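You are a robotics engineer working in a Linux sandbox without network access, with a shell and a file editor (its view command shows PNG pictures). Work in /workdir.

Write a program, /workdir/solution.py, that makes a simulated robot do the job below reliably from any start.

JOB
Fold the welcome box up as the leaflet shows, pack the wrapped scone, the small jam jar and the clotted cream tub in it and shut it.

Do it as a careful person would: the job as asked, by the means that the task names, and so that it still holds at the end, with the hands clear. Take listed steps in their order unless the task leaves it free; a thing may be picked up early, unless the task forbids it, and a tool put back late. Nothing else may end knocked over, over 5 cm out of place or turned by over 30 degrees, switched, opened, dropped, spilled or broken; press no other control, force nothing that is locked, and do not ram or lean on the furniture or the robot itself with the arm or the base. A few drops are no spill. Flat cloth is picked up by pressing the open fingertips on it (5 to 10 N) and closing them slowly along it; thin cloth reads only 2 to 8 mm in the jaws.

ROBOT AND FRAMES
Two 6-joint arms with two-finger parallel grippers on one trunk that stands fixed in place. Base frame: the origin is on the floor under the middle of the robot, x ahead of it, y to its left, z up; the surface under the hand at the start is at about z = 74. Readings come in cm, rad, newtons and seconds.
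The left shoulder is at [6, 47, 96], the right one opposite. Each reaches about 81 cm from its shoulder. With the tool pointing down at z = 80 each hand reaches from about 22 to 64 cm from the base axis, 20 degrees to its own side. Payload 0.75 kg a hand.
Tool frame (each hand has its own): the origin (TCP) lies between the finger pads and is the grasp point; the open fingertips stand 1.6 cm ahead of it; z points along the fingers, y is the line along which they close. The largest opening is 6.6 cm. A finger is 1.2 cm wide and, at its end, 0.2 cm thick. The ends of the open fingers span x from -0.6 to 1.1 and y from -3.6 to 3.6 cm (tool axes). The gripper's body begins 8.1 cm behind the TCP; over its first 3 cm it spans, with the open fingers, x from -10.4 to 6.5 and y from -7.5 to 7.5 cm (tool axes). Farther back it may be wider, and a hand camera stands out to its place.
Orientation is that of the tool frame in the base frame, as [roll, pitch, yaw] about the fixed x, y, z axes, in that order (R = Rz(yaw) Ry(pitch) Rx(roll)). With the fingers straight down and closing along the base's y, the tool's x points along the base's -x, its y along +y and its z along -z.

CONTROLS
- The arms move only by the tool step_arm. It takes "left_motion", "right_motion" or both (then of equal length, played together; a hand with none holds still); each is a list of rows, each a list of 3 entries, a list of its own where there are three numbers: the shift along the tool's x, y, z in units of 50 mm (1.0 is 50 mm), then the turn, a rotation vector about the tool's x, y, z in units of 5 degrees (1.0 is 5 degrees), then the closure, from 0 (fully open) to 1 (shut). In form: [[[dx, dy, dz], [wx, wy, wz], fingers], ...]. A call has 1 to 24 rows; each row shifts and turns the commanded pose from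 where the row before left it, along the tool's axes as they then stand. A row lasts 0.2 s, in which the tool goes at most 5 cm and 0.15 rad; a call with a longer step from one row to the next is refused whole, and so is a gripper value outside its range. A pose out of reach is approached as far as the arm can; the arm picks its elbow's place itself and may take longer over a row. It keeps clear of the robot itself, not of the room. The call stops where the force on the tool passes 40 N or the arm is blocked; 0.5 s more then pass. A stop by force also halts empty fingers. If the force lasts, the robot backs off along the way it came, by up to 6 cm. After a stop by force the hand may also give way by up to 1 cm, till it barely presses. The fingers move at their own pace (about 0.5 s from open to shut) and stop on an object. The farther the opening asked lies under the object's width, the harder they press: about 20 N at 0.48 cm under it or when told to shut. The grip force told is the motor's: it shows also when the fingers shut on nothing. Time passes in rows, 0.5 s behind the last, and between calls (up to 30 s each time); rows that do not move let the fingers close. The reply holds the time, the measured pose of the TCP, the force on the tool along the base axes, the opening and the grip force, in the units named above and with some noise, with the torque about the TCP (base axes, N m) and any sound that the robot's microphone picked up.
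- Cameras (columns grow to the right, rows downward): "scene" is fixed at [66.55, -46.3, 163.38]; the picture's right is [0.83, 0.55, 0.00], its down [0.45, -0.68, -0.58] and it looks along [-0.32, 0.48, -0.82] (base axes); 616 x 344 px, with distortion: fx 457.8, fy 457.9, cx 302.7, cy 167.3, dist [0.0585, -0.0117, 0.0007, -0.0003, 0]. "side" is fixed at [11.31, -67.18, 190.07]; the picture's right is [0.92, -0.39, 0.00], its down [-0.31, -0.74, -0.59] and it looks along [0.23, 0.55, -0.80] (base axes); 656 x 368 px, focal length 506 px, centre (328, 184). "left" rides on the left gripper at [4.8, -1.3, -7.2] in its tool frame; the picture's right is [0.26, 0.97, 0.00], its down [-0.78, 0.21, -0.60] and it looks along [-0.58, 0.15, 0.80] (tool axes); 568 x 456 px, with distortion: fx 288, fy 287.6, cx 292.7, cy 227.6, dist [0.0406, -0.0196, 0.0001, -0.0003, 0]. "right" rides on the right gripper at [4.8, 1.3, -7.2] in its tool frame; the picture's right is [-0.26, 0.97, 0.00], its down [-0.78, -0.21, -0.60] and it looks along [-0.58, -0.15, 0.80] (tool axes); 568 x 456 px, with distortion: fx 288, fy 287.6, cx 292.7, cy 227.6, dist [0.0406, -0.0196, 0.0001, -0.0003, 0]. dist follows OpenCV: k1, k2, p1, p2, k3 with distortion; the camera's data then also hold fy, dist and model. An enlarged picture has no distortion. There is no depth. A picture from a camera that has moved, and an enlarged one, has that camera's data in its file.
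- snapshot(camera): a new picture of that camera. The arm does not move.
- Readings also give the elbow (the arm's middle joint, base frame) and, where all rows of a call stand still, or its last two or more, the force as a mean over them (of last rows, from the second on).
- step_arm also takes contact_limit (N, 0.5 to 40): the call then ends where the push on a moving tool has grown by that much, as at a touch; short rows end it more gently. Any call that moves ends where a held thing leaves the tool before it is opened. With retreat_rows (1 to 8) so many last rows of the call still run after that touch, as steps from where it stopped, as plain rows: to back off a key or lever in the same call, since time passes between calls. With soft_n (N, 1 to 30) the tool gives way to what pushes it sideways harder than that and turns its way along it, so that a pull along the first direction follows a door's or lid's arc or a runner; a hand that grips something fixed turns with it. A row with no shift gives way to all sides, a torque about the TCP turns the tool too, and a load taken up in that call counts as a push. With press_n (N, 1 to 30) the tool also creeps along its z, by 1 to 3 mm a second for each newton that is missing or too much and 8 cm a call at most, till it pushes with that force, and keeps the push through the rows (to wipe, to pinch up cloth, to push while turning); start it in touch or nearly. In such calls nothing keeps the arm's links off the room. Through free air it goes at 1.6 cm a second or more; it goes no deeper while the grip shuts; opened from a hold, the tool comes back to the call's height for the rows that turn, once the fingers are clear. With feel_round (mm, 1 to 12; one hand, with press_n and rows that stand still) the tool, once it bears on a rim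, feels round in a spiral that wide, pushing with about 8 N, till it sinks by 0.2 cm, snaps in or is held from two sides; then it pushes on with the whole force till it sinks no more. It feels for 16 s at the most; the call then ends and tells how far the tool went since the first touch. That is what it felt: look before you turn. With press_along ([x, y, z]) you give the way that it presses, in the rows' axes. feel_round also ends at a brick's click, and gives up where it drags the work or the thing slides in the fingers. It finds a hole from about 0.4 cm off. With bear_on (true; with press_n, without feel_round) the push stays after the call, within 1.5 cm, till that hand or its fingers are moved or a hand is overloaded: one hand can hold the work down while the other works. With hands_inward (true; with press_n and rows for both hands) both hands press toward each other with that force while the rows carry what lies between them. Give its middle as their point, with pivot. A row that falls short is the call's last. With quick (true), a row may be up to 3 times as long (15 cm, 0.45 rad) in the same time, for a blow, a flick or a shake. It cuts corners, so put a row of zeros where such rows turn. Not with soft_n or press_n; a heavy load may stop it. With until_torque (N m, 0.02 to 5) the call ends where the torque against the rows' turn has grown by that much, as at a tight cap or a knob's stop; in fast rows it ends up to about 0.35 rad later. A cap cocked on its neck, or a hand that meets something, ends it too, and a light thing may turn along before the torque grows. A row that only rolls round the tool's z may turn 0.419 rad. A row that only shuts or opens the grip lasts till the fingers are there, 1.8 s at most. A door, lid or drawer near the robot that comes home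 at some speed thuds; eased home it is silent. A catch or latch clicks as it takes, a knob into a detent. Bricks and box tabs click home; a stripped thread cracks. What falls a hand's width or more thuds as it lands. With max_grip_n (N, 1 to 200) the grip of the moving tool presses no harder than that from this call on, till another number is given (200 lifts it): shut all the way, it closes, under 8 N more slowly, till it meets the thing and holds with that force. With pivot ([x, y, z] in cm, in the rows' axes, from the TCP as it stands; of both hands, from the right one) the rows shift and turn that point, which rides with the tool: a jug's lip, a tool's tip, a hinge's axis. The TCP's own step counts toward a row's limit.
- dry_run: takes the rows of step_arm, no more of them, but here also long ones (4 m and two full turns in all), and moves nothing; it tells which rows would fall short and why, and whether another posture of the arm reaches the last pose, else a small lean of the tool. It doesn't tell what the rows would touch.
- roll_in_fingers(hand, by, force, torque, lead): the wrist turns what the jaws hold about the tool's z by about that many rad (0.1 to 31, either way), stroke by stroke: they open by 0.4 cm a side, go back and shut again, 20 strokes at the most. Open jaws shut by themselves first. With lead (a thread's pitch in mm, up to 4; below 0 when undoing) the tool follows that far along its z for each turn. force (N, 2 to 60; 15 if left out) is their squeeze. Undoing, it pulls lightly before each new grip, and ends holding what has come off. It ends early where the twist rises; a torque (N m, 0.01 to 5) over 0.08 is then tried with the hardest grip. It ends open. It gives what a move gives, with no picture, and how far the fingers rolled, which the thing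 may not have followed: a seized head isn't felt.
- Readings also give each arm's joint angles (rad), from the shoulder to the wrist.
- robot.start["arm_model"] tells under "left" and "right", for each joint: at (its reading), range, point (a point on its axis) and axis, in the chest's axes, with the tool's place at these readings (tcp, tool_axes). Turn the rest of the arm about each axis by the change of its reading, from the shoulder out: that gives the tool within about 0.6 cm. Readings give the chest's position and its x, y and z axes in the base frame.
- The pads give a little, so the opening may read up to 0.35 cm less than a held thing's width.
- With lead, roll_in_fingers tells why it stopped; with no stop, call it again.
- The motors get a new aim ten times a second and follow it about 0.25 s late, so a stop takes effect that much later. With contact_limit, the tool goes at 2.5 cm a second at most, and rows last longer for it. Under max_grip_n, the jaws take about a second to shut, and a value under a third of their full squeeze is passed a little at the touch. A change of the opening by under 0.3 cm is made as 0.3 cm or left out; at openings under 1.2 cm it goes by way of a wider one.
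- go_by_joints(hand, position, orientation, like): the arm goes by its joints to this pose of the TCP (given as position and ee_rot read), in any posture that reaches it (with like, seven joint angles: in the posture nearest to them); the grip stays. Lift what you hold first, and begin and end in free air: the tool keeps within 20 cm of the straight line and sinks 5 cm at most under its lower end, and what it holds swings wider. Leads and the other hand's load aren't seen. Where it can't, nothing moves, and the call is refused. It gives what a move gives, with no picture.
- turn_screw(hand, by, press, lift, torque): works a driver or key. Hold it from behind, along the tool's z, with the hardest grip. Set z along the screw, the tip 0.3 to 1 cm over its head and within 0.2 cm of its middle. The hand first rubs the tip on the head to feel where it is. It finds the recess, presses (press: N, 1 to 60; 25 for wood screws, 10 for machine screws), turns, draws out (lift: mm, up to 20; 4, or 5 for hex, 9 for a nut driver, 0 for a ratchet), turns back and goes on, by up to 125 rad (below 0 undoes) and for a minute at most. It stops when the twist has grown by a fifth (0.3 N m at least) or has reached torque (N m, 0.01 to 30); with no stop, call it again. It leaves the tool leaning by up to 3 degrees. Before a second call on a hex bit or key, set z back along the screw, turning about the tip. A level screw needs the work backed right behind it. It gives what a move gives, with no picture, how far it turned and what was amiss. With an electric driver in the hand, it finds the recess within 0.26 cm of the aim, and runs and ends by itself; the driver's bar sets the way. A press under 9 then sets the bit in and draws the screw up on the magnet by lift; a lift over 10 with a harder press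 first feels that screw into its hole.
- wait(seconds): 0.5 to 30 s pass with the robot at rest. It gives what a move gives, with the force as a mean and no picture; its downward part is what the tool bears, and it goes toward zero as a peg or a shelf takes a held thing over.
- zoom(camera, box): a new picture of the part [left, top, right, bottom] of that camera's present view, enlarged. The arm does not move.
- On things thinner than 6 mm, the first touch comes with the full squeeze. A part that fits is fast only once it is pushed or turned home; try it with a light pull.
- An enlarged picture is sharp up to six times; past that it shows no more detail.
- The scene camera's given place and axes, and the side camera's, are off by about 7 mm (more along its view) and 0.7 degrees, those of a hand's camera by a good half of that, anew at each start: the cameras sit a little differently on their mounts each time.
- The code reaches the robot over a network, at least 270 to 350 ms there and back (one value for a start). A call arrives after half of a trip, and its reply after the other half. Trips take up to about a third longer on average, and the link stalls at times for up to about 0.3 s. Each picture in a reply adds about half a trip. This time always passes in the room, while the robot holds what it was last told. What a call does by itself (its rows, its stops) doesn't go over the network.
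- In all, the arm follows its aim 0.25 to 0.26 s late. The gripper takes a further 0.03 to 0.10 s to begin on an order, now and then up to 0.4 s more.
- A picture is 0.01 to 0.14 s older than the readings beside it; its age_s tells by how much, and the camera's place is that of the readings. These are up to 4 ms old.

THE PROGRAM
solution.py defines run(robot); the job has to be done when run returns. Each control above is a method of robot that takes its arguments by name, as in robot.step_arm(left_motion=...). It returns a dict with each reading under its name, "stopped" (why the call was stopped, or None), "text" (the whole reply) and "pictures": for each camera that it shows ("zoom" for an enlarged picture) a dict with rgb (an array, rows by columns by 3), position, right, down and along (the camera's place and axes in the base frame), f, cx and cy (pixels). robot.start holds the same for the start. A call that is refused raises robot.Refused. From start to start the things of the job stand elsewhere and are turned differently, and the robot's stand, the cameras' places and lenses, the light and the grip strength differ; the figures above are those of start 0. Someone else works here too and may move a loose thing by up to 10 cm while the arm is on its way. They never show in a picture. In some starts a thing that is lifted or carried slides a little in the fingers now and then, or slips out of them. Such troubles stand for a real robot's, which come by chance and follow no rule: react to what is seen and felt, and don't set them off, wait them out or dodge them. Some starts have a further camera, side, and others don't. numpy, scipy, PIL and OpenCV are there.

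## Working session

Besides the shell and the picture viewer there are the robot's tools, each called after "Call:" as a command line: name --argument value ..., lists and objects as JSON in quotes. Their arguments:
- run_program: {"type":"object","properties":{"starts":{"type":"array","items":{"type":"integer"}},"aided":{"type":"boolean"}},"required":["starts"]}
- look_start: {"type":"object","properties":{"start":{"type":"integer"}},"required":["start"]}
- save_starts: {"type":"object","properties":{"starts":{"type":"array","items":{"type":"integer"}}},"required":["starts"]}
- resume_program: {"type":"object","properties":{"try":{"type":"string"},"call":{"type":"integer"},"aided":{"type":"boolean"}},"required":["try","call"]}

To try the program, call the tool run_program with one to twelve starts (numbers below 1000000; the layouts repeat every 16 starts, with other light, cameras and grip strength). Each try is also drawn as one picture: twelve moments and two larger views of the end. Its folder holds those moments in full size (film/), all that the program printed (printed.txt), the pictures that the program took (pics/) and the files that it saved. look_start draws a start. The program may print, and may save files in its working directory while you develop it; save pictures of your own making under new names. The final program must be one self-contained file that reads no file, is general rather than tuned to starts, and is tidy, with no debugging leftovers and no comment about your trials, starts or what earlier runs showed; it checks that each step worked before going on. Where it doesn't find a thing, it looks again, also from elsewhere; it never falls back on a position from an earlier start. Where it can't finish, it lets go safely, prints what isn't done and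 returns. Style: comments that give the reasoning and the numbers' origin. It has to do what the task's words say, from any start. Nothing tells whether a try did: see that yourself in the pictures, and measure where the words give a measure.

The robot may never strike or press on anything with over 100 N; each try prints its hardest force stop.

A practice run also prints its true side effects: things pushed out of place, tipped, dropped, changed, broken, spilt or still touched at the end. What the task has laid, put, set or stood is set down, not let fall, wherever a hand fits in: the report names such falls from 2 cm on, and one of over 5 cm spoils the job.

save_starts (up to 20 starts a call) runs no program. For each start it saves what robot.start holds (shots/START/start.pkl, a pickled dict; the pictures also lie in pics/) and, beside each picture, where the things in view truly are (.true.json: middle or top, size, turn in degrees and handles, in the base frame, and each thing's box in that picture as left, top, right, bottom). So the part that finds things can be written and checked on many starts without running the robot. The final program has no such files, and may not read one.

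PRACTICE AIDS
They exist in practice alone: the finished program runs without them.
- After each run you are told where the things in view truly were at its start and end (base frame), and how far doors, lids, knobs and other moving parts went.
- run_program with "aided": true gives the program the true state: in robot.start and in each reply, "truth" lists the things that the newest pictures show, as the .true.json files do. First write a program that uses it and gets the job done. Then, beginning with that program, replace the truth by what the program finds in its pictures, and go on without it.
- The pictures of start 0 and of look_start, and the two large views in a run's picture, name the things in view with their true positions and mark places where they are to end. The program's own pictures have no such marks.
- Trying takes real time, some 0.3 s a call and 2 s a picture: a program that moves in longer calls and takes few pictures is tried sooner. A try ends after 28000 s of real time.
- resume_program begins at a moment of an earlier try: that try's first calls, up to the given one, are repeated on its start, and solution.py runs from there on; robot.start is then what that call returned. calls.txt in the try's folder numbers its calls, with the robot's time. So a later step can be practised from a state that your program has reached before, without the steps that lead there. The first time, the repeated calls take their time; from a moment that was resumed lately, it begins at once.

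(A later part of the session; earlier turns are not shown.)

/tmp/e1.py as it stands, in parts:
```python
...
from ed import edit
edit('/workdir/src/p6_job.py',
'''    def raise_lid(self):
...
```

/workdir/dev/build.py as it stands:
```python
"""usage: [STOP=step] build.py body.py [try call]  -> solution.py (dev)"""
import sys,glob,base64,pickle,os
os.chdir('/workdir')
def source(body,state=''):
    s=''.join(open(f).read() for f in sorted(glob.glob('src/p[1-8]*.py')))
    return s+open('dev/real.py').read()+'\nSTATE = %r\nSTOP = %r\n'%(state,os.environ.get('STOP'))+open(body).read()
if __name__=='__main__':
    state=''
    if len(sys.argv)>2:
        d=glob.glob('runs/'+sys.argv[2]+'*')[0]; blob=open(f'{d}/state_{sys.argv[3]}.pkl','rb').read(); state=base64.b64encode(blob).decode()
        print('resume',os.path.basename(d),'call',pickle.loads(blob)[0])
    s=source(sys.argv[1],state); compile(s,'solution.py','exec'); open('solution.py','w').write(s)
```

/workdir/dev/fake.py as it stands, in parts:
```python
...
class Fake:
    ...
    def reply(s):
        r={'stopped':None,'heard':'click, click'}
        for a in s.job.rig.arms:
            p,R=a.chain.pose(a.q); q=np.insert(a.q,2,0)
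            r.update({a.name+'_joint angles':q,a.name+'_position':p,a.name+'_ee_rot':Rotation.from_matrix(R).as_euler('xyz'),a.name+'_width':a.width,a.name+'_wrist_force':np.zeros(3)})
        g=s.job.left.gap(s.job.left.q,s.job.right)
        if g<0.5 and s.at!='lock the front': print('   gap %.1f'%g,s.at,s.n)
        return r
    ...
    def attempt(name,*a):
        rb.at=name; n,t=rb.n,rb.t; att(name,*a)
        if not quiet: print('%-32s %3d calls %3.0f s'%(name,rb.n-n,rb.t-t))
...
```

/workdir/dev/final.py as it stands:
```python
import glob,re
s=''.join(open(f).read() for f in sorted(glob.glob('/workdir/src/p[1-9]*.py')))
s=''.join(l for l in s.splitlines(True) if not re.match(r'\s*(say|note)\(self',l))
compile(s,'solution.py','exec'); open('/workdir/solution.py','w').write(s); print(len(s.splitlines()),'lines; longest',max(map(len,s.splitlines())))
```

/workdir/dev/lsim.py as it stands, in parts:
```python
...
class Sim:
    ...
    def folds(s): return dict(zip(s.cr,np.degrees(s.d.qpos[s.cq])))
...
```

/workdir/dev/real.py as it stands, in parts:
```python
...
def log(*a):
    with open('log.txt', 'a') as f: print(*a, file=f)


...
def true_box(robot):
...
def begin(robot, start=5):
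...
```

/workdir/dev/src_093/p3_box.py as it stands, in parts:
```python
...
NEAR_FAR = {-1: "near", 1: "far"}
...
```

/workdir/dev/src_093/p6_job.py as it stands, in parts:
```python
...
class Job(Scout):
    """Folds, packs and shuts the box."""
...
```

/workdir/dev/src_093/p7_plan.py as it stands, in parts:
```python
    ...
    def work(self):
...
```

```bash
cd /workdir && sed -i "s#'/workdir/src/p#'p#" /tmp/e1.py && python3 /tmp/e1.py; diff -r dev/src_093 src | grep -c '^[<>]'; cat > dev/body_wing.py <<'EOF'
def run(robot):
    import traceback
    j = begin(robot)
    steps0 = Job.steps
    def steps(job):
        for step in steps0(job):
            if any(w in step[0] for w in ('move the', 'calibrate', 'near side', 'wing')): yield step
    Job.steps = steps
    def wings(): 
        b = true_box(j.rig.robot); print('true %.1f %.1f seen %.1f %.1f |' % (b.folds['near wing'], b.folds['far wing'], j.box.folds['near wing'], j.box.folds['far wing']), end=' ')
    try:
        j.work(); wings()
        for s in (-1, 1):
            w = NEAR_FAR[s] + ' wing'
            j.attempt('fold the ' + w, partial(j.fold_wing, s), [{w: 102}, {w: 50}]); wings()
            j.attempt('square the ' + w, partial(j.square_wing, s), [{w: 95}]); wings()
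    except SystemExit: print('stop', end=' ')
    except Exception as e:
        print('FAILED', repr(e), traceback.format_exc().split('\n')[-4][-70:]); log(traceback.format_exc())
    print('#%d t=%.0f' % (j.rig.robot.n, j.rig.reply['time_s']))
EOF
timeout 500 python3 dev/fake.py 2>&1 | tail -12 | cut -c1-200; python3 dev/build.py dev/body_wing.py
```

```text
25
   gap -0.0 shut the box 398
   gap -0.8 shut the box 399
   gap 0.2 shut the box 400
done (31, 6, 10) 415 1026
   gap -0.0 shut the box 237
   gap -0.8 shut the box 238
   gap 0.2 shut the box 239
done (37, -5, 0) 254 635
   gap -0.0 shut the box 95
   gap -0.8 shut the box 96
   gap 0.2 shut the box 97
done (37, 3, 0) 112 300
```

Call:
run_program --starts '[5,9,13,10]' --aided true

```text
start 5: the program ran to its end; ended at 978 s after 443 calls; force stops 0; side effects: none; picture: runs/094_start5/film.png
truly, at the start (base frame, cm): welcome box middle [44.8, 3.0, 74.1], turned -6.0 degrees; wrapped scone middle [61.6, -16.2, 75.5], turned 135.0 degrees; welcome box inside top [44.8, 3.2, 74.3], turned -6.0 degrees; small jam jar middle [44.7, -21.6, 75.6], turned 63.0 degrees; clotted cream tub middle [38.3, -30.2, 75.3], turned -17.0 degrees; welcome box left side middle [33.6, 4.3, 74.1], turned to -0.0 degrees (shut 90.0, open 0.0); welcome box left back ear middle [34.8, 15.0, 74.1], turned to 0.0 degrees (shut 90.0, open 0.0); welcome box back wall middle [46.0, 13.8, 74.1], turned to -0.0 degrees (shut 90.0, open 0.0); welcome box left front ear middle [32.4, -6.4, 74.1], turned to -0.0 degrees (shut 90.0, open 0.0); welcome box front wall middle [43.6, -7.7, 74.1], turned to -0.0 degrees (shut 90.0, open 0.0); welcome box inner wall middle [43.0, -13.6, 74.1], turned to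 -0.0 degrees (shut 90.0, open 0.0); welcome box left lid wing middle [37.0, 25.5, 74.1], turned to 0.0 degrees (shut 90.0, open 0.0); welcome box wall top middle [43.3, -10.7, 74.1], turned to -0.0 degrees (shut 90.0, open 0.0); welcome box lid middle [47.2, 24.0, 74.1], turned to 0.0 degrees (shut 90.0, open 0.0); welcome box right side middle [56.1, 1.8, 74.1], turned to -0.0 degrees (shut 90.0, open 0.0); welcome box right back ear middle [57.2, 12.5, 74.1], turned to 0.0 degrees (shut 90.0, open 0.0)
truly, at the end (base frame, cm): welcome box middle [35.4, -12.6, 74.2], turned 0.0 degrees; wrapped scone middle [61.6, -16.2, 75.5], turned 135.0 degrees; welcome box inside top [35.4, -12.5, 74.3], turned 0.0 degrees; small jam jar middle [55.6, -25.2, 75.6], turned 56.0 degrees; clotted cream tub middle [61.9, -25.0, 75.3], turned -23.0 degrees; welcome box left front ear middle [24.8, -22.6, 76.8], turned to -43.2 degrees (shut 90.0, open 0.0); welcome box wall top middle [35.5, -26.4, 74.2], turned to 1.1 degrees (shut 90.0, open 0.0); welcome box front wall middle [35.5, -23.5, 74.2], turned to 0.3 degrees (shut 90.0, open 0.0); welcome box inner wall middle [35.5, -29.4, 74.3], turned to 1.1 degrees (shut 90.0, open 0.0); welcome box left side middle [26.8, -12.6, 76.8], turned to 89.9 degrees (shut 90.0, open 0.0); welcome box right front ear middle [46.8, -23.3, 74.3], turned to 1.1 degrees (shut 90.0, open 0.0); welcome box left back ear middle [24.7, -2.7, 76.8], turned to -43.1 degrees (shut 90.0, open 0.0); welcome box right side middle [46.8, -12.6, 74.2], turned to 0.9 degrees (shut 90.0, open 0.0); welcome box back wall middle [35.4, -1.8, 74.2], turned to 0.0 degrees (shut 90.0, open 0.0); welcome box lid flap middle [35.3, 18.3, 74.2], turned to 0.1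 degrees (shut 90.0, open 0.0); welcome box right back ear middle [46.7, -1.8, 74.3], turned to 1.2 degrees (shut 90.0, open 0.0)
truly, parts that move: welcome box left side turns from 90 (shut) to 0 (open) degrees: -0 at the start, -0.2 to 160.8 on the way, 89.9 at the end; welcome box left back ear turns from 90 (shut) to 0 (open) degrees: 0 at the start, -77.7 to 8.7 on the way, -43.1 at the end; welcome box back wall turns from 90 (shut) to 0 (open) degrees: -0 at the start, -2.3 to 4.4 on the way, 0 at the end; welcome box left front ear turns from 90 (shut) to 0 (open) degrees: -0 at the start, -77.8 to -0 on the way, -43.2 at the end; welcome box front wall turns from 90 (shut) to 0 (open) degrees: -0 at the start, -0 to 3.9 on the way, 0.3 at the end; welcome box inner wall turns from 90 (shut) to 0 (open) degrees: -0 at the start, -0 to 1.2 on the way, 1.1 at the end; welcome box left lid wing turns from 90 (shut) to 0 (open) degrees: 0 at the start, 0 to 172 on the way, 93.8 at the end; welcome box wall top turns from 90 (shut) to 0 (open) degrees: -0 at the start, -0 to 1.6 on the way, 1.1 at the end
true 93.7 94.3 seen 93.3 93.5 | true 103.6 94.3 seen 103.7 94.8 | true 93.8 94.3 seen 93.4 94.9 | true 93.8 103.5 seen 93.0 102.7 | true 93.8 94.4 seen 93.0 93.7 | #443 t=977

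start 9: the program ran to its end; ended at 866 s after 387 calls; force stops 0; side effects: none; picture: runs/094_start9/film.png
truly, at the start (base frame, cm): welcome box middle [40.3, 12.2, 74.1], turned -1.0 degrees; wrapped scone middle [34.9, -14.4, 75.5], turned 71.0 degrees; welcome box inside top [40.3, 12.3, 74.3], turned -1.0 degrees; small jam jar middle [50.1, -16.2, 75.6], turned -86.0 degrees; clotted cream tub middle [28.6, -24.7, 75.3], turned 46.0 degrees; welcome box left side middle [29.0, 12.4, 74.1], turned to -0.0 degrees (shut 90.0, open 0.0); welcome box left front ear middle [28.8, 1.6, 74.1], turned to -0.0 degrees (shut 90.0, open 0.0); welcome box front wall middle [40.1, 1.3, 74.1], turned to -0.0 degrees (shut 90.0, open 0.0); welcome box wall top middle [40.1, -1.6, 74.1], turned to -0.0 degrees (shut 90.0, open 0.0); welcome box inner wall middle [40.0, -4.6, 74.1], turned to -0.0 degrees (shut 90.0, open 0.0); welcome box left back ear middle [29.2, 23.1, 74.1], turned to 0.0 degrees (shut 90.0, open 0.0); welcome box back wall middle [40.5, 23.0, 74.1], turned to -0.0 degrees (shut 90.0, open 0.0); welcome box right side middle [51.6, 12.0, 74.1], turned to -0.0 degrees (shut 90.0, open 0.0); welcome box right front ear middle [51.4, 1.2, 74.1], turned to -0.0 degrees (shut 90.0, open 0.0); welcome box right back ear middle [51.8, 22.7, 74.1], turned to 0.0 degrees (shut 90.0, open 0.0); welcome box left lid wing middle [30.5, 33.8, 74.1], turned to 0.0 degrees (shut 90.0, open 0.0)
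truly, at the end (base frame, cm): welcome box middle [34.2, -12.8, 74.2], turned -1.0 degrees; wrapped scone middle [55.3, -19.0, 75.5], turned 61.0 degrees; welcome box inside top [34.2, -12.6, 74.3], turned -1.0 degrees; small jam jar middle [54.2, -25.8, 75.6], turned -98.0 degrees; clotted cream tub middle [60.5, -25.5, 75.3], turned 23.0 degrees; welcome box left front ear middle [23.5, -22.7, 76.8], turned to -39.6 degrees (shut 90.0, open 0.0); welcome box inner wall middle [33.9, -29.6, 74.3], turned to 1.2 degrees (shut 90.0, open 0.0); welcome box wall top middle [34.0, -26.6, 74.2], turned to 1.2 degrees (shut 90.0, open 0.0); welcome box front wall middle [34.0, -23.6, 74.2], turned to 0.4 degrees (shut 90.0, open 0.0); welcome box left side middle [25.5, -12.7, 76.8], turned to 90.1 degrees (shut 90.0, open 0.0); welcome box right front ear middle [45.3, -23.7, 74.2], turned to 1.2 degrees (shut 90.0, open 0.0); welcome box lid flap middle [34.6, 18.2, 74.2], turned to 0.1 degrees (shut 90.0, open 0.0); welcome box right side middle [45.5, -13.0, 74.2], turned to 0.6 degrees (shut 90.0, open 0.0); welcome box left back ear middle [23.8, -2.6, 76.8], turned to -39.6 degrees (shut 90.0, open 0.0); welcome box back wall middle [34.3, -2.0, 74.2], turned to -0.0 degrees (shut 90.0, open 0.0); welcome box right lid wing middle [42.6, 8.5, 76.2], turned to 93.9 degrees (shut 90.0, open 0.0)
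truly, parts that move: welcome box left side turns from 90 (shut) to 0 (open) degrees: -0 at the start, -0.6 to 159.2 on the way, 90.1 at the end; welcome box left front ear turns from 90 (shut) to 0 (open) degrees: -0 at the start, -72.7 to -0 on the way, -39.6 at the end; welcome box front wall turns from 90 (shut) to 0 (open) degrees: -0 at the start, -0 to 4.1 on the way, 0.4 at the end; welcome box wall top turns from 90 (shut) to 0 (open) degrees: -0 at the start, -0 to 1.8 on the way, 1.2 at the end; welcome box inner wall turns from 90 (shut) to 0 (open) degrees: -0 at the start, -0 to 1.2 on the way, 1.2 at the end; welcome box left back ear turns from 90 (shut) to 0 (open) degrees: 0 at the start, -72.7 to 10.9 on the way, -39.6 at the end; welcome box back wall turns from 90 (shut) to 0 (open) degrees: -0 at the start, -2.3 to 4.9 on the way, -0 at the end; welcome box right side turns from 90 (shut) to 0 (open) degrees: -0 at the start, -0 to 1.3 on the way, 0.6 at the end
true 94.1 94.1 seen 92.9 93.3 | true 103.6 94.1 seen 103.7 94.2 | true 93.9 94.1 seen 93.5 94.2 | true 93.9 103.6 seen 92.5 102.9 | true 93.9 93.9 seen 92.4 93.7 | #387 t=865

start 13: the program ran to its end; ended at 399 s after 196 calls; force stops 0; side effects: none; picture: runs/094_start13/film.png
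truly, at the start (base frame, cm): welcome box middle [36.5, 9.6, 74.1], turned 8.0 degrees; wrapped scone middle [56.1, -11.2, 75.5], turned 140.0 degrees; welcome box inside top [36.5, 9.8, 74.3], turned 8.0 degrees; small jam jar middle [37.9, -16.4, 75.6], turned 19.0 degrees; clotted cream tub middle [36.8, -26.2, 75.3], turned -172.0 degrees; welcome box left side middle [25.3, 8.0, 74.1], turned to -0.0 degrees (shut 90.0, open 0.0); welcome box front wall middle [38.1, -1.1, 74.1], turned to -0.0 degrees (shut 90.0, open 0.0); welcome box back wall middle [34.9, 20.3, 74.1], turned to -0.0 degrees (shut 90.0, open 0.0); welcome box wall top middle [38.5, -4.0, 74.1], turned to -0.0 degrees (shut 90.0, open 0.0); welcome box left front ear middle [26.9, -2.7, 74.1], turned to -0.0 degrees (shut 90.0, open 0.0); welcome box right side middle [47.7, 11.3, 74.1], turned to -0.0 degrees (shut 90.0, open 0.0); welcome box left back ear middle [23.7, 18.6, 74.1], turned to 0.0 degrees (shut 90.0, open 0.0); welcome box inner wall middle [38.9, -7.0, 74.1], turned to -0.0 degrees (shut 90.0, open 0.0); welcome box right front ear middle [49.2, 0.6, 74.1], turned to -0.0 degrees (shut 90.0, open 0.0); welcome box right back ear middle [46.1, 21.9, 74.1], turned to 0.0 degrees (shut 90.0, open 0.0); welcome box lid middle [33.4, 30.5, 74.1], turned to 0.0 degrees (shut 90.0, open 0.0)
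truly, at the end (base frame, cm): welcome box middle [36.5, 9.7, 74.2], turned 8.0 degrees; wrapped scone middle [53.6, -18.0, 75.5], turned 135.0 degrees; welcome box inside top [36.5, 9.8, 74.3], turned 8.0 degrees; small jam jar middle [54.1, -25.2, 75.6], turned -1.0 degrees; clotted cream tub middle [61.0, -25.4, 75.3], turned 176.0 degrees; welcome box left front ear middle [26.9, -2.6, 74.2], turned to 0.0 degrees (shut 90.0, open 0.0); welcome box wall top middle [38.5, -4.0, 74.2], turned to -0.0 degrees (shut 90.0, open 0.0); welcome box front wall middle [38.1, -1.1, 74.2], turned to 0.0 degrees (shut 90.0, open 0.0); welcome box inner wall middle [39.0, -6.9, 74.2], turned to -0.0 degrees (shut 90.0, open 0.0); welcome box left side middle [25.3, 8.0, 74.2], turned to 0.0 degrees (shut 90.0, open 0.0); welcome box right front ear middle [49.3, 0.7, 74.2], turned to 0.0 degrees (shut 90.0, open 0.0); welcome box lid middle [33.4, 30.5, 74.2], turned to -0.0 degrees (shut 90.0, open 0.0); welcome box right lid wing middle [43.5, 32.4, 74.2], turned to 0.0 degrees (shut 90.0, open 0.0); welcome box lid flap middle [32.0, 40.3, 74.1], turned to 0.0 degrees (shut 90.0, open 0.0); welcome box right side middle [47.7, 11.3, 74.2], turned to 0.0 degrees (shut 90.0, open 0.0); welcome box left back ear middle [23.8, 18.6, 74.2], turned to 0.0 degrees (shut 90.0, open 0.0)
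truly, parts that move: welcome box left side turns from 90 (shut) to 0 (open) degrees: -0 at the start, -0 to -0 on the way, 0 at the end; welcome box front wall turns from 90 (shut) to 0 (open) degrees: -0 at the start, -0 to -0 on the way, 0 at the end; welcome box back wall turns from 90 (shut) to 0 (open) degrees: -0 at the start, -0 to -0 on the way, 0 at the end; welcome box wall top turns from 90 (shut) to 0 (open) degrees: -0 at the start, -0 to -0 on the way, -0 at the end; welcome box left front ear turns from 90 (shut) to 0 (open) degrees: -0 at the start, -0 to -0 on the way, 0 at the end; welcome box right side turns from 90 (shut) to 0 (open) degrees: -0 at the start, -0 to -0 on the way, 0 at the end; welcome box left back ear turns from 90 (shut) to 0 (open) degrees: 0 at the start, 0 to 0 on the way, 0 at the end; welcome box inner wall turns from 90 (shut) to 0 (open) degrees: -0 at the start, -0 to -0 on the way, -0 at the end
  #102 lift the near side ! left hand out of reach, approached as far as the arm can: row 3 (row 3: the arm would me
Trying to lift the near side: left hand out of reach, approached as far as the arm can: row 3 (row 3: the arm would meet the robot's body; short by 0.6 cm and 0.0 rad)
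  #114 lift the near side ! left hand out of reach, approached as far as the arm can: row 3 (row 3: the arm would me
Trying to lift the near side: left hand out of reach, approached as far as the arm can: row 3 (row 3: the arm would meet the robot's body; short by 0.7 cm and 0.0 rad)
  #126 lift the near side ! left hand out of reach, approached as far as the arm can: row 3 (row 3: the arm would me
Trying to lift the near side: left hand out of reach, approached as far as the arm can: row 3 (row 3: the arm would meet the robot's body; short by 0.7 cm and 0.0 rad)
  #151 lift the near side ! left hand out of reach, approached as far as the arm can: row 3 (row 3: the arm would me
Trying to lift the near side: left hand out of reach, approached as far as the arm can: row 3 (row 3: the arm would meet the robot's body; short by 0.9 cm and 0.0 rad)
  #163 lift the near side ! left hand out of reach, approached as far as the arm can: row 3 (row 3: the arm would me
Trying to lift the near side: left hand out of reach, approached as far as the arm can: row 3 (row 3: the arm would meet the robot's body; short by 0.6 cm and 0.0 rad)
  #175 lift the near side ! left hand out of reach, approached as far as the arm can: row 3 (row 3: the arm would me
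Trying to lift the near side: left hand out of reach, approached as far as the arm can: row 3 (row 3: the arm would meet the robot's body; short by 0.7 cm and 0.0 rad)
  #187 lift the near side ! left hand out of reach, approached as far as the arm can: row 3 (row 3: the arm would me
Trying to lift the near side: left hand out of reach, approached as far as the arm can: row 3 (row 3: the arm would meet the robot's body; short by 0.4 cm and 0.0 rad)
FAILED Trouble('no try to lift the near side worked')   File "solution.py", line 1894, in work
#196 t=398

start 10: the program ran to its end; ended at 848 s after 395 calls; force stops 0; side effects: none; picture: runs/094_start10/film.png
truly, at the start (base frame, cm): welcome box middle [46.8, 7.2, 74.1], turned 12.0 degrees; wrapped scone middle [45.0, -20.7, 75.5], turned -175.0 degrees; welcome box inside top [46.8, 7.4, 74.3], turned 12.0 degrees; small jam jar middle [34.2, -26.5, 75.6], turned 109.0 degrees; clotted cream tub middle [65.6, -10.0, 75.3], turned -94.0 degrees; welcome box left side middle [35.8, 4.9, 74.1], turned to -0.0 degrees (shut 90.0, open 0.0); welcome box left back ear middle [33.6, 15.4, 74.1], turned to 0.0 degrees (shut 90.0, open 0.0); welcome box left front ear middle [38.0, -5.6, 74.1], turned to -0.0 degrees (shut 90.0, open 0.0); welcome box back wall middle [44.6, 17.8, 74.1], turned to -0.0 degrees (shut 90.0, open 0.0); welcome box front wall middle [49.1, -3.4, 74.1], turned to -0.0 degrees (shut 90.0, open 0.0); welcome box wall top middle [49.7, -6.3, 74.1], turned to -0.0 degrees (shut 90.0, open 0.0); welcome box left lid wing middle [32.4, 26.1, 74.1], turned to 0.0 degrees (shut 90.0, open 0.0); welcome box inner wall middle [50.3, -9.2, 74.1], turned to -0.0 degrees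 (shut 90.0, open 0.0); welcome box lid middle [42.5, 27.9, 74.1], turned to 0.0 degrees (shut 90.0, open 0.0); welcome box right side middle [57.9, 9.5, 74.1], turned to -0.0 degrees (shut 90.0, open 0.0); welcome box right back ear middle [55.7, 20.1, 74.1], turned to 0.0 degrees (shut 90.0, open 0.0)
truly, at the end (base frame, cm): welcome box middle [34.8, -13.0, 74.2], turned -1.0 degrees; wrapped scone middle [55.8, -26.8, 75.5], turned -177.0 degrees; welcome box inside top [34.8, -12.8, 74.3], turned -1.0 degrees; small jam jar middle [61.0, -25.8, 75.6], turned 94.0 degrees; clotted cream tub middle [65.6, -10.0, 75.3], turned -94.0 degrees; welcome box left front ear middle [24.1, -22.9, 76.8], turned to -41.5 degrees (shut 90.0, open 0.0); welcome box wall top middle [34.6, -26.8, 74.2], turned to 1.1 degrees (shut 90.0, open 0.0); welcome box front wall middle [34.7, -23.8, 74.2], turned to 0.3 degrees (shut 90.0, open 0.0); welcome box inner wall middle [34.6, -29.8, 74.3], turned to 1.1 degrees (shut 90.0, open 0.0); welcome box left side middle [26.1, -12.9, 76.8], turned to 89.4 degrees (shut 90.0, open 0.0); welcome box right front ear middle [46.0, -23.9, 74.2], turned to 1.1 degrees (shut 90.0, open 0.0); welcome box left back ear middle [24.3, -2.9, 76.8], turned to -41.4 degrees (shut 90.0, open 0.0); welcome box right side middle [46.1, -13.2, 74.2], turned to 0.8 degrees (shut 90.0, open 0.0); welcome box back wall middle [35.0, -2.2, 74.2], turned to 0.0 degrees (shut 90.0, open 0.0); welcome box lid flap middle [35.2, 18.0, 74.2], turned to 0.1 degrees (shut 90.0, open 0.0); welcome box right back ear middle [46.3, -2.4, 74.2], turned to 1.2 degrees (shut 90.0, open 0.0)
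truly, parts that move: welcome box left side turns from 90 (shut) to 0 (open) degrees: -0 at the start, -0.3 to 160.1 on the way, 89.4 at the end; welcome box left back ear turns from 90 (shut) to 0 (open) degrees: 0 at the start, -75.5 to 10.8 on the way, -41.4 at the end; welcome box left front ear turns from 90 (shut) to 0 (open) degrees: -0 at the start, -75.5 to 0.2 on the way, -41.5 at the end; welcome box back wall turns from 90 (shut) to 0 (open) degrees: -0 at the start, -2.3 to 4.7 on the way, 0 at the end; welcome box front wall turns from 90 (shut) to 0 (open) degrees: -0 at the start, -0 to 4 on the way, 0.3 at the end; welcome box wall top turns from 90 (shut) to 0 (open) degrees: -0 at the start, -0 to 1.5 on the way, 1.1 at the end; welcome box left lid wing turns from 90 (shut) to 0 (open) degrees: 0 at the start, 0 to 172 on the way, 93.9 at the end; welcome box inner wall turns from 90 (shut) to 0 (open) degrees: -0 at the start, -0 to 1.2 on the way, 1.1 at the end
  #91 calibrate the arms ! right hand out of reach, approached as far as the arm can: row 6 (row 6: joint 2 at its 
Trying to calibrate the arms: right hand out of reach, approached as far as the arm can: row 6 (row 6: joint 2 at its end (1 is at the shoulder); short by 0.7 cm and 0.017 rad)
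true 93.4 94.4 seen 93.3 93.3 | true 103.6 94.4 seen 104.0 94.6 | true 93.9 94.4 seen 93.7 94.7 | true 93.9 103.5 seen 93.8 102.2 | true 93.9 94.6 seen 92.8 93.7 | #395 t=847
```

```bash
cd /workdir && python3 dev/final.py && cp solution.py dev/final_095.py && diff dev/final_090.py solution.py; timeout 500 python3 dev/fake.py final 2>&1 | tail -4 | cut -c1-200; diff solution.py dev/final_095.py && echo final in place
```

```text
1878 lines; longest 138
1169a1170
>         self.tries = Counter()  # how often each step was begun
1564a1566,1581
>     def square_wing(self, s):
>         """A wing that stays folded too far is pinched by its faces and turned back to just past the upright."""
>         arm, name = self.left, NEAR_FAR[s] + " wing"
> 
>         def astride(angle, width, shut=False):
>             at = self.box.but(**{name: angle}).on(name, (s * (WING_X + 2.6), 22.5, BOARD / 2))
>             return self.box.way(at, leaning(arm, 15, s * (90 - angle)), width, shut=shut)
> 
>         first = astride(self.box.folds[name], 3.0)
>         self.put_aside(self.right)
>         self.bring({arm: first.back(4.0)})
>         self.rig.move(arm, first, speed=1.5)
>         self.rig.move(arm, astride(94, self.pinch(arm, 20), True), speed=1.0)
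>         self.rig.rest(3)
>         self.let_go(arm, 2.5, 4)
> 
1796a1814,1816
>                 # The box also shuts on a wing that leans in, so this is not insisted on.
>                 if folds[wing] > 98 and self.tries["square the " + wing] < 2:
>                     yield "square the " + wing, partial(self.square_wing, s), [{wing: 95}]
1842d1861
<         tries = Counter()
1844,1845c1863,1864
<             tries[step[0]] += 1
<             if tries[step[0]] > 7:
---
>             self.tries[step[0]] += 1
>             if self.tries[step[0]] > 7:
   gap -0.0 shut the box 95
   gap -0.8 shut the box 96
   gap 0.2 shut the box 97
done (37, 3, 0) 112 300
final in place
```

Call:
run_program --starts '[323,326,328,329,330,331,333,334,321,327,335,332]'

```text
start 323: the program ran to its end; ended at 1687 s after 746 calls; force stops 0; side effects: none; picture: runs/095_start323/film.png
truly, at the start (base frame, cm): welcome box middle [45.2, 22.0, 74.1], turned 17.0 degrees; wrapped scone middle [57.6, -10.6, 75.5], turned -80.0 degrees; welcome box inside top [45.2, 22.1, 74.3], turned 17.0 degrees; small jam jar middle [47.7, -9.0, 75.6], turned -99.0 degrees; clotted cream tub middle [38.4, -25.6, 75.3], turned 93.0 degrees; welcome box left side middle [34.4, 18.6, 74.1], turned to -0.0 degrees (shut 90.0, open 0.0); welcome box left front ear middle [37.6, 8.3, 74.1], turned to -0.0 degrees (shut 90.0, open 0.0); welcome box left back ear middle [31.2, 28.8, 74.1], turned to 0.0 degrees (shut 90.0, open 0.0); welcome box front wall middle [48.4, 11.6, 74.1], turned to -0.0 degrees (shut 90.0, open 0.0); welcome box wall top middle [49.3, 8.8, 74.1], turned to -0.0 degrees (shut 90.0, open 0.0); welcome box back wall middle [42.0, 32.3, 74.1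], turned to -0.0 degrees (shut 90.0, open 0.0); welcome box inner wall middle [50.2, 6.0, 74.1], turned to -0.0 degrees (shut 90.0, open 0.0); welcome box left lid wing middle [29.0, 39.4, 74.1], turned to 0.0 degrees (shut 90.0, open 0.0); welcome box right side middle [56.0, 25.3, 74.1], turned to -0.0 degrees (shut 90.0, open 0.0); welcome box right front ear middle [59.2, 15.1, 74.1], turned to -0.0 degrees (shut 90.0, open 0.0); welcome box lid middle [38.9, 42.1, 74.1], turned to 0.0 degrees (shut 90.0, open 0.0)
truly, at the end (base frame, cm): welcome box middle [35.9, 2.4, 74.1], turned -1.0 degrees; wrapped scone middle [32.7, 4.6, 75.8], turned -116.0 degrees; welcome box inside top [35.9, 2.6, 74.3], turned -1.0 degrees; small jam jar middle [39.7, 4.9, 75.9], turned -105.0 degrees; clotted cream tub middle [36.0, -0.9, 75.6], turned 150.0 degrees; welcome box back wall middle [36.0, 10.7, 76.8], turned to 87.8 degrees (shut 90.0, open 0.0); welcome box right back ear middle [41.7, 10.2, 76.8], turned to 89.5 degrees (shut 90.0, open 0.0); welcome box left back ear middle [30.3, 10.3, 76.7], turned to 89.5 degrees (shut 90.0, open 0.0); welcome box wall top middle [35.8, -5.4, 79.4], turned to 92.6 degrees (shut 90.0, open 0.0); welcome box front wall middle [35.8, -5.8, 76.8], turned to 89.5 degrees (shut 90.0, open 0.0); welcome box inner wall middle [35.8, -5.1, 76.8], turned to 86.6 degrees (shut 90.0, open 0.0); welcome box right front ear middle [41.4, -5.5, 76.8], turned to 89.6 degrees (shut 90.0, open 0.0); welcome box lid middle [35.9, 3.1, 79.1], turned to 94.7 degrees (shut 90.0, open 0.0); welcome box left front ear middle [30.1, -5.4, 76.7], turned to 89.6 degrees (shut 90.0, open 0.0); welcome box lid flap middle [35.8, -4.6, 76.6], turned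 to 85.1 degrees (shut 90.0, open 0.0); welcome box right lid wing middle [43.9, 2.8, 77.1], turned to 94.4 degrees (shut 90.0, open 0.0)
truly, parts that move: welcome box left side turns from 90 (shut) to 0 (open) degrees: -0 at the start, -0.4 to 159.9 on the way, 91.3 at the end; welcome box left front ear turns from 90 (shut) to 0 (open) degrees: -0 at the start, -75.2 to 152.6 on the way, 89.6 at the end; welcome box left back ear turns from 90 (shut) to 0 (open) degrees: 0 at the start, -75.1 to 155.3 on the way, 89.5 at the end; welcome box front wall turns from 90 (shut) to 0 (open) degrees: -0 at the start, -0 to 90.6 on the way, 89.5 at the end; welcome box wall top turns from 90 (shut) to 0 (open) degrees: -0 at the start, -0 to 94.3 on the way, 92.6 at the end; welcome box back wall turns from 90 (shut) to 0 (open) degrees: -0 at the start, -2.2 to 90.5 on the way, 87.8 at the end; welcome box inner wall turns from 90 (shut) to 0 (open) degrees: -0 at the start, -0 to 133.4 on the way, 86.6 at the end; welcome box left lid wing turns from 90 (shut) to 0 (open) degrees: 0 at the start, 0 to 172 on the way, 93.8 at the end
The box is folded, packed and shut.

start 326: the program ran to its end; ended at 1631 s after 733 calls; force stops 0; side effects: none; picture: runs/095_start326/film.png
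truly, at the start (base frame, cm): welcome box middle [45.4, 17.6, 74.1], turned 19.0 degrees; wrapped scone middle [32.2, -7.6, 75.5], turned 85.0 degrees; welcome box inside top [45.4, 17.8, 74.3], turned 19.0 degrees; small jam jar middle [50.2, -4.5, 75.6], turned -111.0 degrees; clotted cream tub middle [46.9, -15.6, 75.3], turned -111.0 degrees; welcome box left front ear middle [38.3, 3.7, 74.1], turned to -0.0 degrees (shut 90.0, open 0.0); welcome box inner wall middle [50.9, 1.8, 74.1], turned to -0.0 degrees (shut 90.0, open 0.0); welcome box wall top middle [50.0, 4.6, 74.1], turned to -0.0 degrees (shut 90.0, open 0.0); welcome box front wall middle [49.0, 7.4, 74.1], turned to -0.0 degrees (shut 90.0, open 0.0); welcome box left side middle [34.7, 13.9, 74.1], turned to -0.0 degrees (shut 90.0, open 0.0); welcome box left back ear middle [31.2, 24.0, 74.1], turned to 0.0 degrees (shut 90.0, open 0.0); welcome box back wall middle [41.9, 27.8, 74.1], turned to -0.0 degrees (shut 90.0, open 0.0); welcome box left lid wing middle [28.7, 34.5, 74.1], turned to 0.0 degrees (shut 90.0, open 0.0); welcome box right front ear middle [59.6, 11.2, 74.1], turned to -0.0 degrees (shut 90.0, open 0.0); welcome box lid middle [38.5, 37.6, 74.1], turned to 0.0 degrees (shut 90.0, open 0.0); welcome box right side middle [56.1, 21.3, 74.1], turned to -0.0 degrees (shut 90.0, open 0.0)
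truly, at the end (base frame, cm): welcome box middle [35.1, 1.7, 74.1], turned -2.0 degrees; wrapped scone middle [32.1, 3.8, 75.8], turned 27.0 degrees; welcome box inside top [35.1, 1.9, 74.3], turned -2.0 degrees; small jam jar middle [38.9, 4.5, 75.9], turned -118.0 degrees; clotted cream tub middle [35.2, -1.6, 75.6], turned -60.0 degrees; welcome box back wall middle [35.4, 10.0, 76.8], turned to 87.8 degrees (shut 90.0, open 0.0); welcome box right back ear middle [41.0, 9.4, 76.8], turned to 89.5 degrees (shut 90.0, open 0.0); welcome box wall top middle [34.9, -6.1, 79.4], turned to 92.9 degrees (shut 90.0, open 0.0); welcome box left back ear middle [29.7, 9.7, 76.7], turned to 89.5 degrees (shut 90.0, open 0.0); welcome box front wall middle [34.9, -6.5, 76.8], turned to 89.5 degrees (shut 90.0, open 0.0); welcome box inner wall middle [34.9, -5.8, 76.8], turned to 86.3 degrees (shut 90.0, open 0.0); welcome box right front ear middle [40.6, -6.3, 76.8], turned to 89.6 degrees (shut 90.0, open 0.0); welcome box left front ear middle [29.2, -6.0, 76.7], turned to 89.6 degrees (shut 90.0, open 0.0); welcome box lid flap middle [34.9, -5.3, 76.6], turned to 85.1 degrees (shut 90.0, open 0.0); welcome box lid middle [35.1, 2.4, 79.1], turned to 94.7 degrees (shut 90.0, open 0.0); welcome box right lid wing middle [43.2, 1.9, 77.1], turned to 94.2 degrees (shut 90.0, open 0.0)
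truly, parts that move: welcome box left front ear turns from 90 (shut) to 0 (open) degrees: -0 at the start, -75 to 152.6 on the way, 89.6 at the end; welcome box inner wall turns from 90 (shut) to 0 (open) degrees: -0 at the start, -0 to 136.2 on the way, 86.3 at the end; welcome box wall top turns from 90 (shut) to 0 (open) degrees: -0 at the start, -0 to 95 on the way, 92.9 at the end; welcome box front wall turns from 90 (shut) to 0 (open) degrees: -0 at the start, -0 to 90.6 on the way, 89.5 at the end; welcome box left side turns from 90 (shut) to 0 (open) degrees: -0 at the start, -0.4 to 159.9 on the way, 91.1 at the end; welcome box left back ear turns from 90 (shut) to 0 (open) degrees: 0 at the start, -74.9 to 154.8 on the way, 89.5 at the end; welcome box back wall turns from 90 (shut) to 0 (open) degrees: -0 at the start, -2.4 to 90.5 on the way, 87.8 at the end; welcome box left lid wing turns from 90 (shut) to 0 (open) degrees: 0 at the start, 0 to 172 on the way, 93.4 at the end
The box is folded, packed and shut.

start 328: the program ran to its end; ended at 1738 s after 770 calls; force stops 0; side effects: none; picture: runs/095_start328/film.png
truly, at the start (base frame, cm): welcome box middle [47.9, 19.6, 74.1], turned -6.0 degrees; wrapped scone middle [53.0, -8.5, 75.5], turned -118.0 degrees; welcome box inside top [47.9, 19.7, 74.3], turned -6.0 degrees; small jam jar middle [37.6, -7.3, 75.6], turned -129.0 degrees; clotted cream tub middle [34.0, -17.1, 75.3], turned 95.0 degrees; welcome box left side middle [36.6, 20.7, 74.1], turned to -0.0 degrees (shut 90.0, open 0.0); welcome box left front ear middle [35.6, 10.0, 74.1], turned to -0.0 degrees (shut 90.0, open 0.0); welcome box left back ear middle [37.7, 31.4, 74.1], turned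 to 0.0 degrees (shut 90.0, open 0.0); welcome box front wall middle [46.9, 8.8, 74.1], turned to -0.0 degrees (shut 90.0, open 0.0); welcome box back wall middle [48.9, 30.4, 74.1], turned to -0.0 degrees (shut 90.0, open 0.0); welcome box wall top middle [46.6, 5.8, 74.1], turned to -0.0 degrees (shut 90.0, open 0.0); welcome box inner wall middle [46.3, 2.9, 74.1], turned to -0.0 degrees (shut 90.0, open 0.0); welcome box right side middle [59.2, 18.5, 74.1], turned to -0.0 degrees (shut 90.0, open 0.0); welcome box left lid wing middle [39.8, 41.9, 74.1], turned to 0.0 degrees (shut 90.0, open 0.0); welcome box right front ear middle [58.1, 7.8, 74.1], turned to -0.0 degrees (shut 90.0, open 0.0); welcome box lid middle [49.9, 40.6, 74.1], turned to 0.0 degrees (shut 90.0, open 0.0)
truly, at the end (base frame, cm): welcome box middle [35.7, 2.1, 74.1], turned 0.0 degrees; wrapped scone middle [32.0, 4.5, 75.8], turned -157.0 degrees; welcome box inside top [35.7, 2.2, 74.3], turned 0.0 degrees; small jam jar middle [39.5, 4.6, 75.9], turned -143.0 degrees; clotted cream tub middle [35.7, -1.0, 75.6], turned 136.0 degrees; welcome box back wall middle [35.8, 10.3, 76.8], turned to 87.8 degrees (shut 90.0, open 0.0); welcome box right back ear middle [41.4, 9.9, 76.8], turned to 89.5 degrees (shut 90.0, open 0.0); welcome box left back ear middle [30.1, 9.9, 76.7], turned to 89.5 degrees (shut 90.0, open 0.0); welcome box wall top middle [35.7, -5.8, 79.4], turned to 92.8 degrees (shut 90.0, open 0.0); welcome box front wall middle [35.7, -6.1, 76.8], turned to 89.5 degrees (shut 90.0, open 0.0); welcome box inner wall middle [35.7, -5.4, 76.8], turned to 86.5 degrees (shut 90.0, open 0.0); welcome box right front ear middle [41.4, -5.8, 76.8], turned to 89.6 degrees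 (shut 90.0, open 0.0); welcome box left front ear middle [30.0, -5.7, 76.7], turned to 89.6 degrees (shut 90.0, open 0.0); welcome box lid middle [35.7, 2.8, 79.1], turned to 94.7 degrees (shut 90.0, open 0.0); welcome box lid flap middle [35.7, -4.9, 76.6], turned to 85.1 degrees (shut 90.0, open 0.0); welcome box right lid wing middle [43.8, 2.5, 77.1], turned to 94.1 degrees (shut 90.0, open 0.0)
truly, parts that move: welcome box left side turns from 90 (shut) to 0 (open) degrees: -0 at the start, -0.5 to 159.8 on the way, 91.3 at the end; welcome box left front ear turns from 90 (shut) to 0 (open) degrees: -0 at the start, -74.6 to 151.8 on the way, 89.6 at the end; welcome box left back ear turns from 90 (shut) to 0 (open) degrees: 0 at the start, -74.6 to 156.1 on the way, 89.5 at the end; welcome box front wall turns from 90 (shut) to 0 (open) degrees: -0 at the start, -0 to 90.6 on the way, 89.5 at the end; welcome box back wall turns from 90 (shut) to 0 (open) degrees: -0 at the start, -2.7 to 90.5 on the way, 87.8 at the end; welcome box wall top turns from 90 (shut) to 0 (open) degrees: -0 at the start, -0 to 94.4 on the way, 92.8 at the end; welcome box inner wall turns from 90 (shut) to 0 (open) degrees: -0 at the start, -0 to 135.8 on the way, 86.5 at the end; welcome box right side turns from 90 (shut) to 0 (open) degrees: -0 at the start, -0 to 161 on the way, 91 at the end
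The box is folded, packed and shut.

start 329: the program ran to its end; ended at 1563 s after 697 calls; force stops 0; side effects: none; picture: runs/095_start329/film.png
truly, at the start (base frame, cm): welcome box middle [40.3, 12.2, 74.1], turned -1.0 degrees; wrapped scone middle [34.9, -14.4, 75.5], turned 71.0 degrees; welcome box inside top [40.3, 12.3, 74.3], turned -1.0 degrees; small jam jar middle [50.1, -16.2, 75.6], turned -86.0 degrees; clotted cream tub middle [28.6, -24.7, 75.3], turned 46.0 degrees; welcome box left front ear middle [28.8, 1.6, 74.1], turned to -0.0 degrees (shut 90.0, open 0.0); welcome box left side middle [29.0, 12.4, 74.1], turned to -0.0 degrees (shut 90.0, open 0.0); welcome box front wall middle [40.1, 1.3, 74.1], turned to -0.0 degrees (shut 90.0, open 0.0); welcome box wall top middle [40.1, -1.6, 74.1], turned to -0.0 degrees (shut 90.0, open 0.0); welcome box inner wall middle [40.0, -4.6, 74.1], turned to -0.0 degrees (shut 90.0, open 0.0); welcome box left back ear middle [29.2, 23.1, 74.1], turned to 0.0 degrees (shut 90.0, open 0.0); welcome box back wall middle [40.5, 23.0, 74.1], turned to -0.0 degrees (shut 90.0, open 0.0); welcome box right front ear middle [51.4, 1.2, 74.1], turned to -0.0 degrees (shut 90.0, open 0.0); welcome box right side middle [51.6, 12.0, 74.1], turned to -0.0 degrees (shut 90.0, open 0.0); welcome box left lid wing middle [30.5, 33.8, 74.1], turned to 0.0 degrees (shut 90.0, open 0.0); welcome box right back ear middle [51.8, 22.7, 74.1], turned to 0.0 degrees (shut 90.0, open 0.0)
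truly, at the end (base frame, cm): welcome box middle [35.1, 2.3, 74.1], turned -1.0 degrees; wrapped scone middle [31.4, 4.9, 75.8], turned 1.0 degrees; welcome box inside top [35.1, 2.4, 74.3], turned -1.0 degrees; small jam jar middle [38.7, 4.6, 75.9], turned -84.0 degrees; clotted cream tub middle [35.1, -0.8, 75.6], turned 92.0 degrees; welcome box back wall middle [35.2, 10.5, 76.8], turned to 87.8 degrees (shut 90.0, open 0.0); welcome box right back ear middle [40.9, 10.0, 76.8], turned to 89.5 degrees (shut 90.0, open 0.0); welcome box left back ear middle [29.5, 10.2, 76.7], turned to 89.5 degrees (shut 90.0, open 0.0); welcome box wall top middle [35.0, -5.6, 79.4], turned to 92.7 degrees (shut 90.0, open 0.0); welcome box front wall middle [35.0, -5.9, 76.8], turned to 89.5 degrees (shut 90.0, open 0.0); welcome box inner wall middle [35.0, -5.2, 76.8], turned to 86.5 degrees (shut 90.0, open 0.0); welcome box right front ear middle [40.7, -5.6, 76.8], turned to 89.6 degrees (shut 90.0, open 0.0); welcome box lid middle [35.1, 3.0, 79.1], turned to 94.7 degrees (shut 90.0, open 0.0); welcome box left front ear middle [29.3, -5.5, 76.7], turned to 89.6 degrees (shut 90.0, open 0.0); welcome box lid flap middle [35.0, -4.7, 76.6], turned to 85.1 degrees (shut 90.0, open 0.0); welcome box right lid wing middle [43.1, 2.6, 77.1], turned to 94.3 degrees (shut 90.0, open 0.0)
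truly, parts that move: welcome box left front ear turns from 90 (shut) to 0 (open) degrees: -0 at the start, -76.1 to 151.1 on the way, 89.6 at the end; welcome box left side turns from 90 (shut) to 0 (open) degrees: -0 at the start, -0.5 to 160.2 on the way, 91.1 at the end; welcome box front wall turns from 90 (shut) to 0 (open) degrees: -0 at the start, -0 to 90.6 on the way, 89.5 at the end; welcome box wall top turns from 90 (shut) to 0 (open) degrees: -0 at the start, -0 to 94.3 on the way, 92.7 at the end; welcome box inner wall turns from 90 (shut) to 0 (open) degrees: -0 at the start, -0 to 136.2 on the way, 86.5 at the end; welcome box left back ear turns from 90 (shut) to 0 (open) degrees: 0 at the start, -76 to 155.1 on the way, 89.5 at the end; welcome box back wall turns from 90 (shut) to 0 (open) degrees: -0 at the start, -2.6 to 90.5 on the way, 87.8 at the end; welcome box right front ear turns from 90 (shut) to 0 (open) degrees: -0 at the start, -78.4 to 157 on the way, 89.6 at the end
Trying to pack the scone: stopped in row 12 (right hand): the held thing left the tool; the commanded pose is now the measured one
Trying to pack the scone: the scone is not where it was
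The box is folded, packed and shut.

start 330: the program ran to its end; ended at 1494 s after 676 calls; force stops 0; side effects: none; picture: runs/095_start330/film.png
truly, at the start (base frame, cm): welcome box middle [46.8, 7.2, 74.1], turned 12.0 degrees; wrapped scone middle [45.0, -20.7, 75.5], turned -175.0 degrees; welcome box inside top [46.8, 7.4, 74.3], turned 12.0 degrees; small jam jar middle [34.2, -26.5, 75.6], turned 109.0 degrees; clotted cream tub middle [65.6, -10.0, 75.3], turned -94.0 degrees; welcome box left back ear middle [33.6, 15.4, 74.1], turned to 0.0 degrees (shut 90.0, open 0.0); welcome box left side middle [35.8, 4.9, 74.1], turned to -0.0 degrees (shut 90.0, open 0.0); welcome box back wall middle [44.6, 17.8, 74.1], turned to -0.0 degrees (shut 90.0, open 0.0); welcome box left front ear middle [38.0, -5.6, 74.1], turned to -0.0 degrees (shut 90.0, open 0.0); welcome box left lid wing middle [32.4, 26.1, 74.1], turned to 0.0 degrees (shut 90.0, open 0.0); welcome box inner wall middle [50.3, -9.2, 74.1], turned to -0.0 degrees (shut 90.0, open 0.0); welcome box lid middle [42.5, 27.9, 74.1], turned to 0.0 degrees (shut 90.0, open 0.0); welcome box wall top middle [49.7, -6.3, 74.1], turned to -0.0 degrees (shut 90.0, open 0.0); welcome box front wall middle [49.1, -3.4, 74.1], turned to -0.0 degrees (shut 90.0, open 0.0); welcome box right back ear middle [55.7, 20.1, 74.1], turned to 0.0 degrees (shut 90.0, open 0.0); welcome box right side middle [57.9, 9.5, 74.1], turned to -0.0 degrees (shut 90.0, open 0.0)
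truly, at the end (base frame, cm): welcome box middle [35.7, 2.0, 74.1], turned 0.0 degrees; wrapped scone middle [32.3, 4.0, 75.8], turned 151.0 degrees; welcome box inside top [35.7, 2.2, 74.3], turned 0.0 degrees; small jam jar middle [39.2, 4.3, 75.9], turned 112.0 degrees; clotted cream tub middle [35.4, -1.5, 75.6], turned -17.0 degrees; welcome box back wall middle [35.7, 10.3, 76.8], turned to 87.8 degrees (shut 90.0, open 0.0); welcome box right back ear middle [41.3, 9.9, 76.7], turned to 89.5 degrees (shut 90.0, open 0.0); welcome box left back ear middle [30.0, 9.8, 76.7], turned to 89.5 degrees (shut 90.0, open 0.0); welcome box wall top middle [35.7, -5.9, 79.4], turned to 92.9 degrees (shut 90.0, open 0.0); welcome box front wall middle [35.7, -6.2, 76.8], turned to 89.5 degrees (shut 90.0, open 0.0); welcome box inner wall middle [35.7, -5.5, 76.8], turned to 86.4 degrees (shut 90.0, open 0.0); welcome box lid middle [35.7, 2.7, 79.1], turned to 94.7 degrees (shut 90.0, open 0.0); welcome box left front ear middle [30.1, -5.9, 76.7], turned to 89.6 degrees (shut 90.0, open 0.0); welcome box right front ear middle [41.4, -5.8, 76.7], turned to 89.6 degrees (shut 90.0, open 0.0); welcome box lid flap middle [35.7, -5.0, 76.6], turned to 85.1 degrees (shut 90.0, open 0.0); welcome box right lid wing middle [43.8, 2.5, 77.1], turned to 94.3 degrees (shut 90.0, open 0.0)
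truly, parts that move: welcome box left back ear turns from 90 (shut) to 0 (open) degrees: 0 at the start, -75.5 to 153 on the way, 89.5 at the end; welcome box left side turns from 90 (shut) to 0 (open) degrees: -0 at the start, -0.2 to 160.1 on the way, 91.1 at the end; welcome box back wall turns from 90 (shut) to 0 (open) degrees: -0 at the start, -2.8 to 90.5 on the way, 87.8 at the end; welcome box left front ear turns from 90 (shut) to 0 (open) degrees: -0 at the start, -75.5 to 152.3 on the way, 89.6 at the end; welcome box left lid wing turns from 90 (shut) to 0 (open) degrees: 0 at the start, 0 to 172 on the way, 93.5 at the end; welcome box inner wall turns from 90 (shut) to 0 (open) degrees: -0 at the start, -0 to 136.7 on the way, 86.4 at the end; welcome box lid turns from 90 (shut) to 0 (open) degrees: 0 at the start, -1.6 to 94.7 on the way, 94.7 at the end; welcome box wall top turns from 90 (shut) to 0 (open) degrees: -0 at the start, -0 to 94.4 on the way, 92.9 at the end
The box is folded, packed and shut.

start 331: the program ran to its end; ended at 1957 s after 874 calls; force stops 0; side effects: none; picture: runs/095_start331/film.png
truly, at the start (base frame, cm): welcome box middle [48.2, 15.4, 74.1], turned -5.0 degrees; wrapped scone middle [31.4, -21.9, 75.5], turned -21.0 degrees; welcome box inside top [48.2, 15.6, 74.3], turned -5.0 degrees; small jam jar middle [45.1, -15.9, 75.6], turned 162.0 degrees; clotted cream tub middle [63.1, -25.2, 75.3], turned -64.0 degrees; welcome box left front ear middle [35.9, 5.7, 74.1], turned to -0.0 degrees (shut 90.0, open 0.0); welcome box left side middle [36.9, 16.4, 74.1], turned to -0.0 degrees (shut 90.0, open 0.0); welcome box front wall middle [47.2, 4.6, 74.1], turned to -0.0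 degrees (shut 90.0, open 0.0); welcome box wall top middle [46.9, 1.6, 74.1], turned to -0.0 degrees (shut 90.0, open 0.0); welcome box inner wall middle [46.7, -1.3, 74.1], turned to -0.0 degrees (shut 90.0, open 0.0); welcome box left back ear middle [37.9, 27.1, 74.1], turned to 0.0 degrees (shut 90.0, open 0.0); welcome box back wall middle [49.1, 26.2, 74.1], turned to -0.0 degrees (shut 90.0, open 0.0); welcome box right front ear middle [58.5, 3.7, 74.1], turned to -0.0 degrees (shut 90.0, open 0.0); welcome box right side middle [59.4, 14.4, 74.1], turned to -0.0 degrees (shut 90.0, open 0.0)
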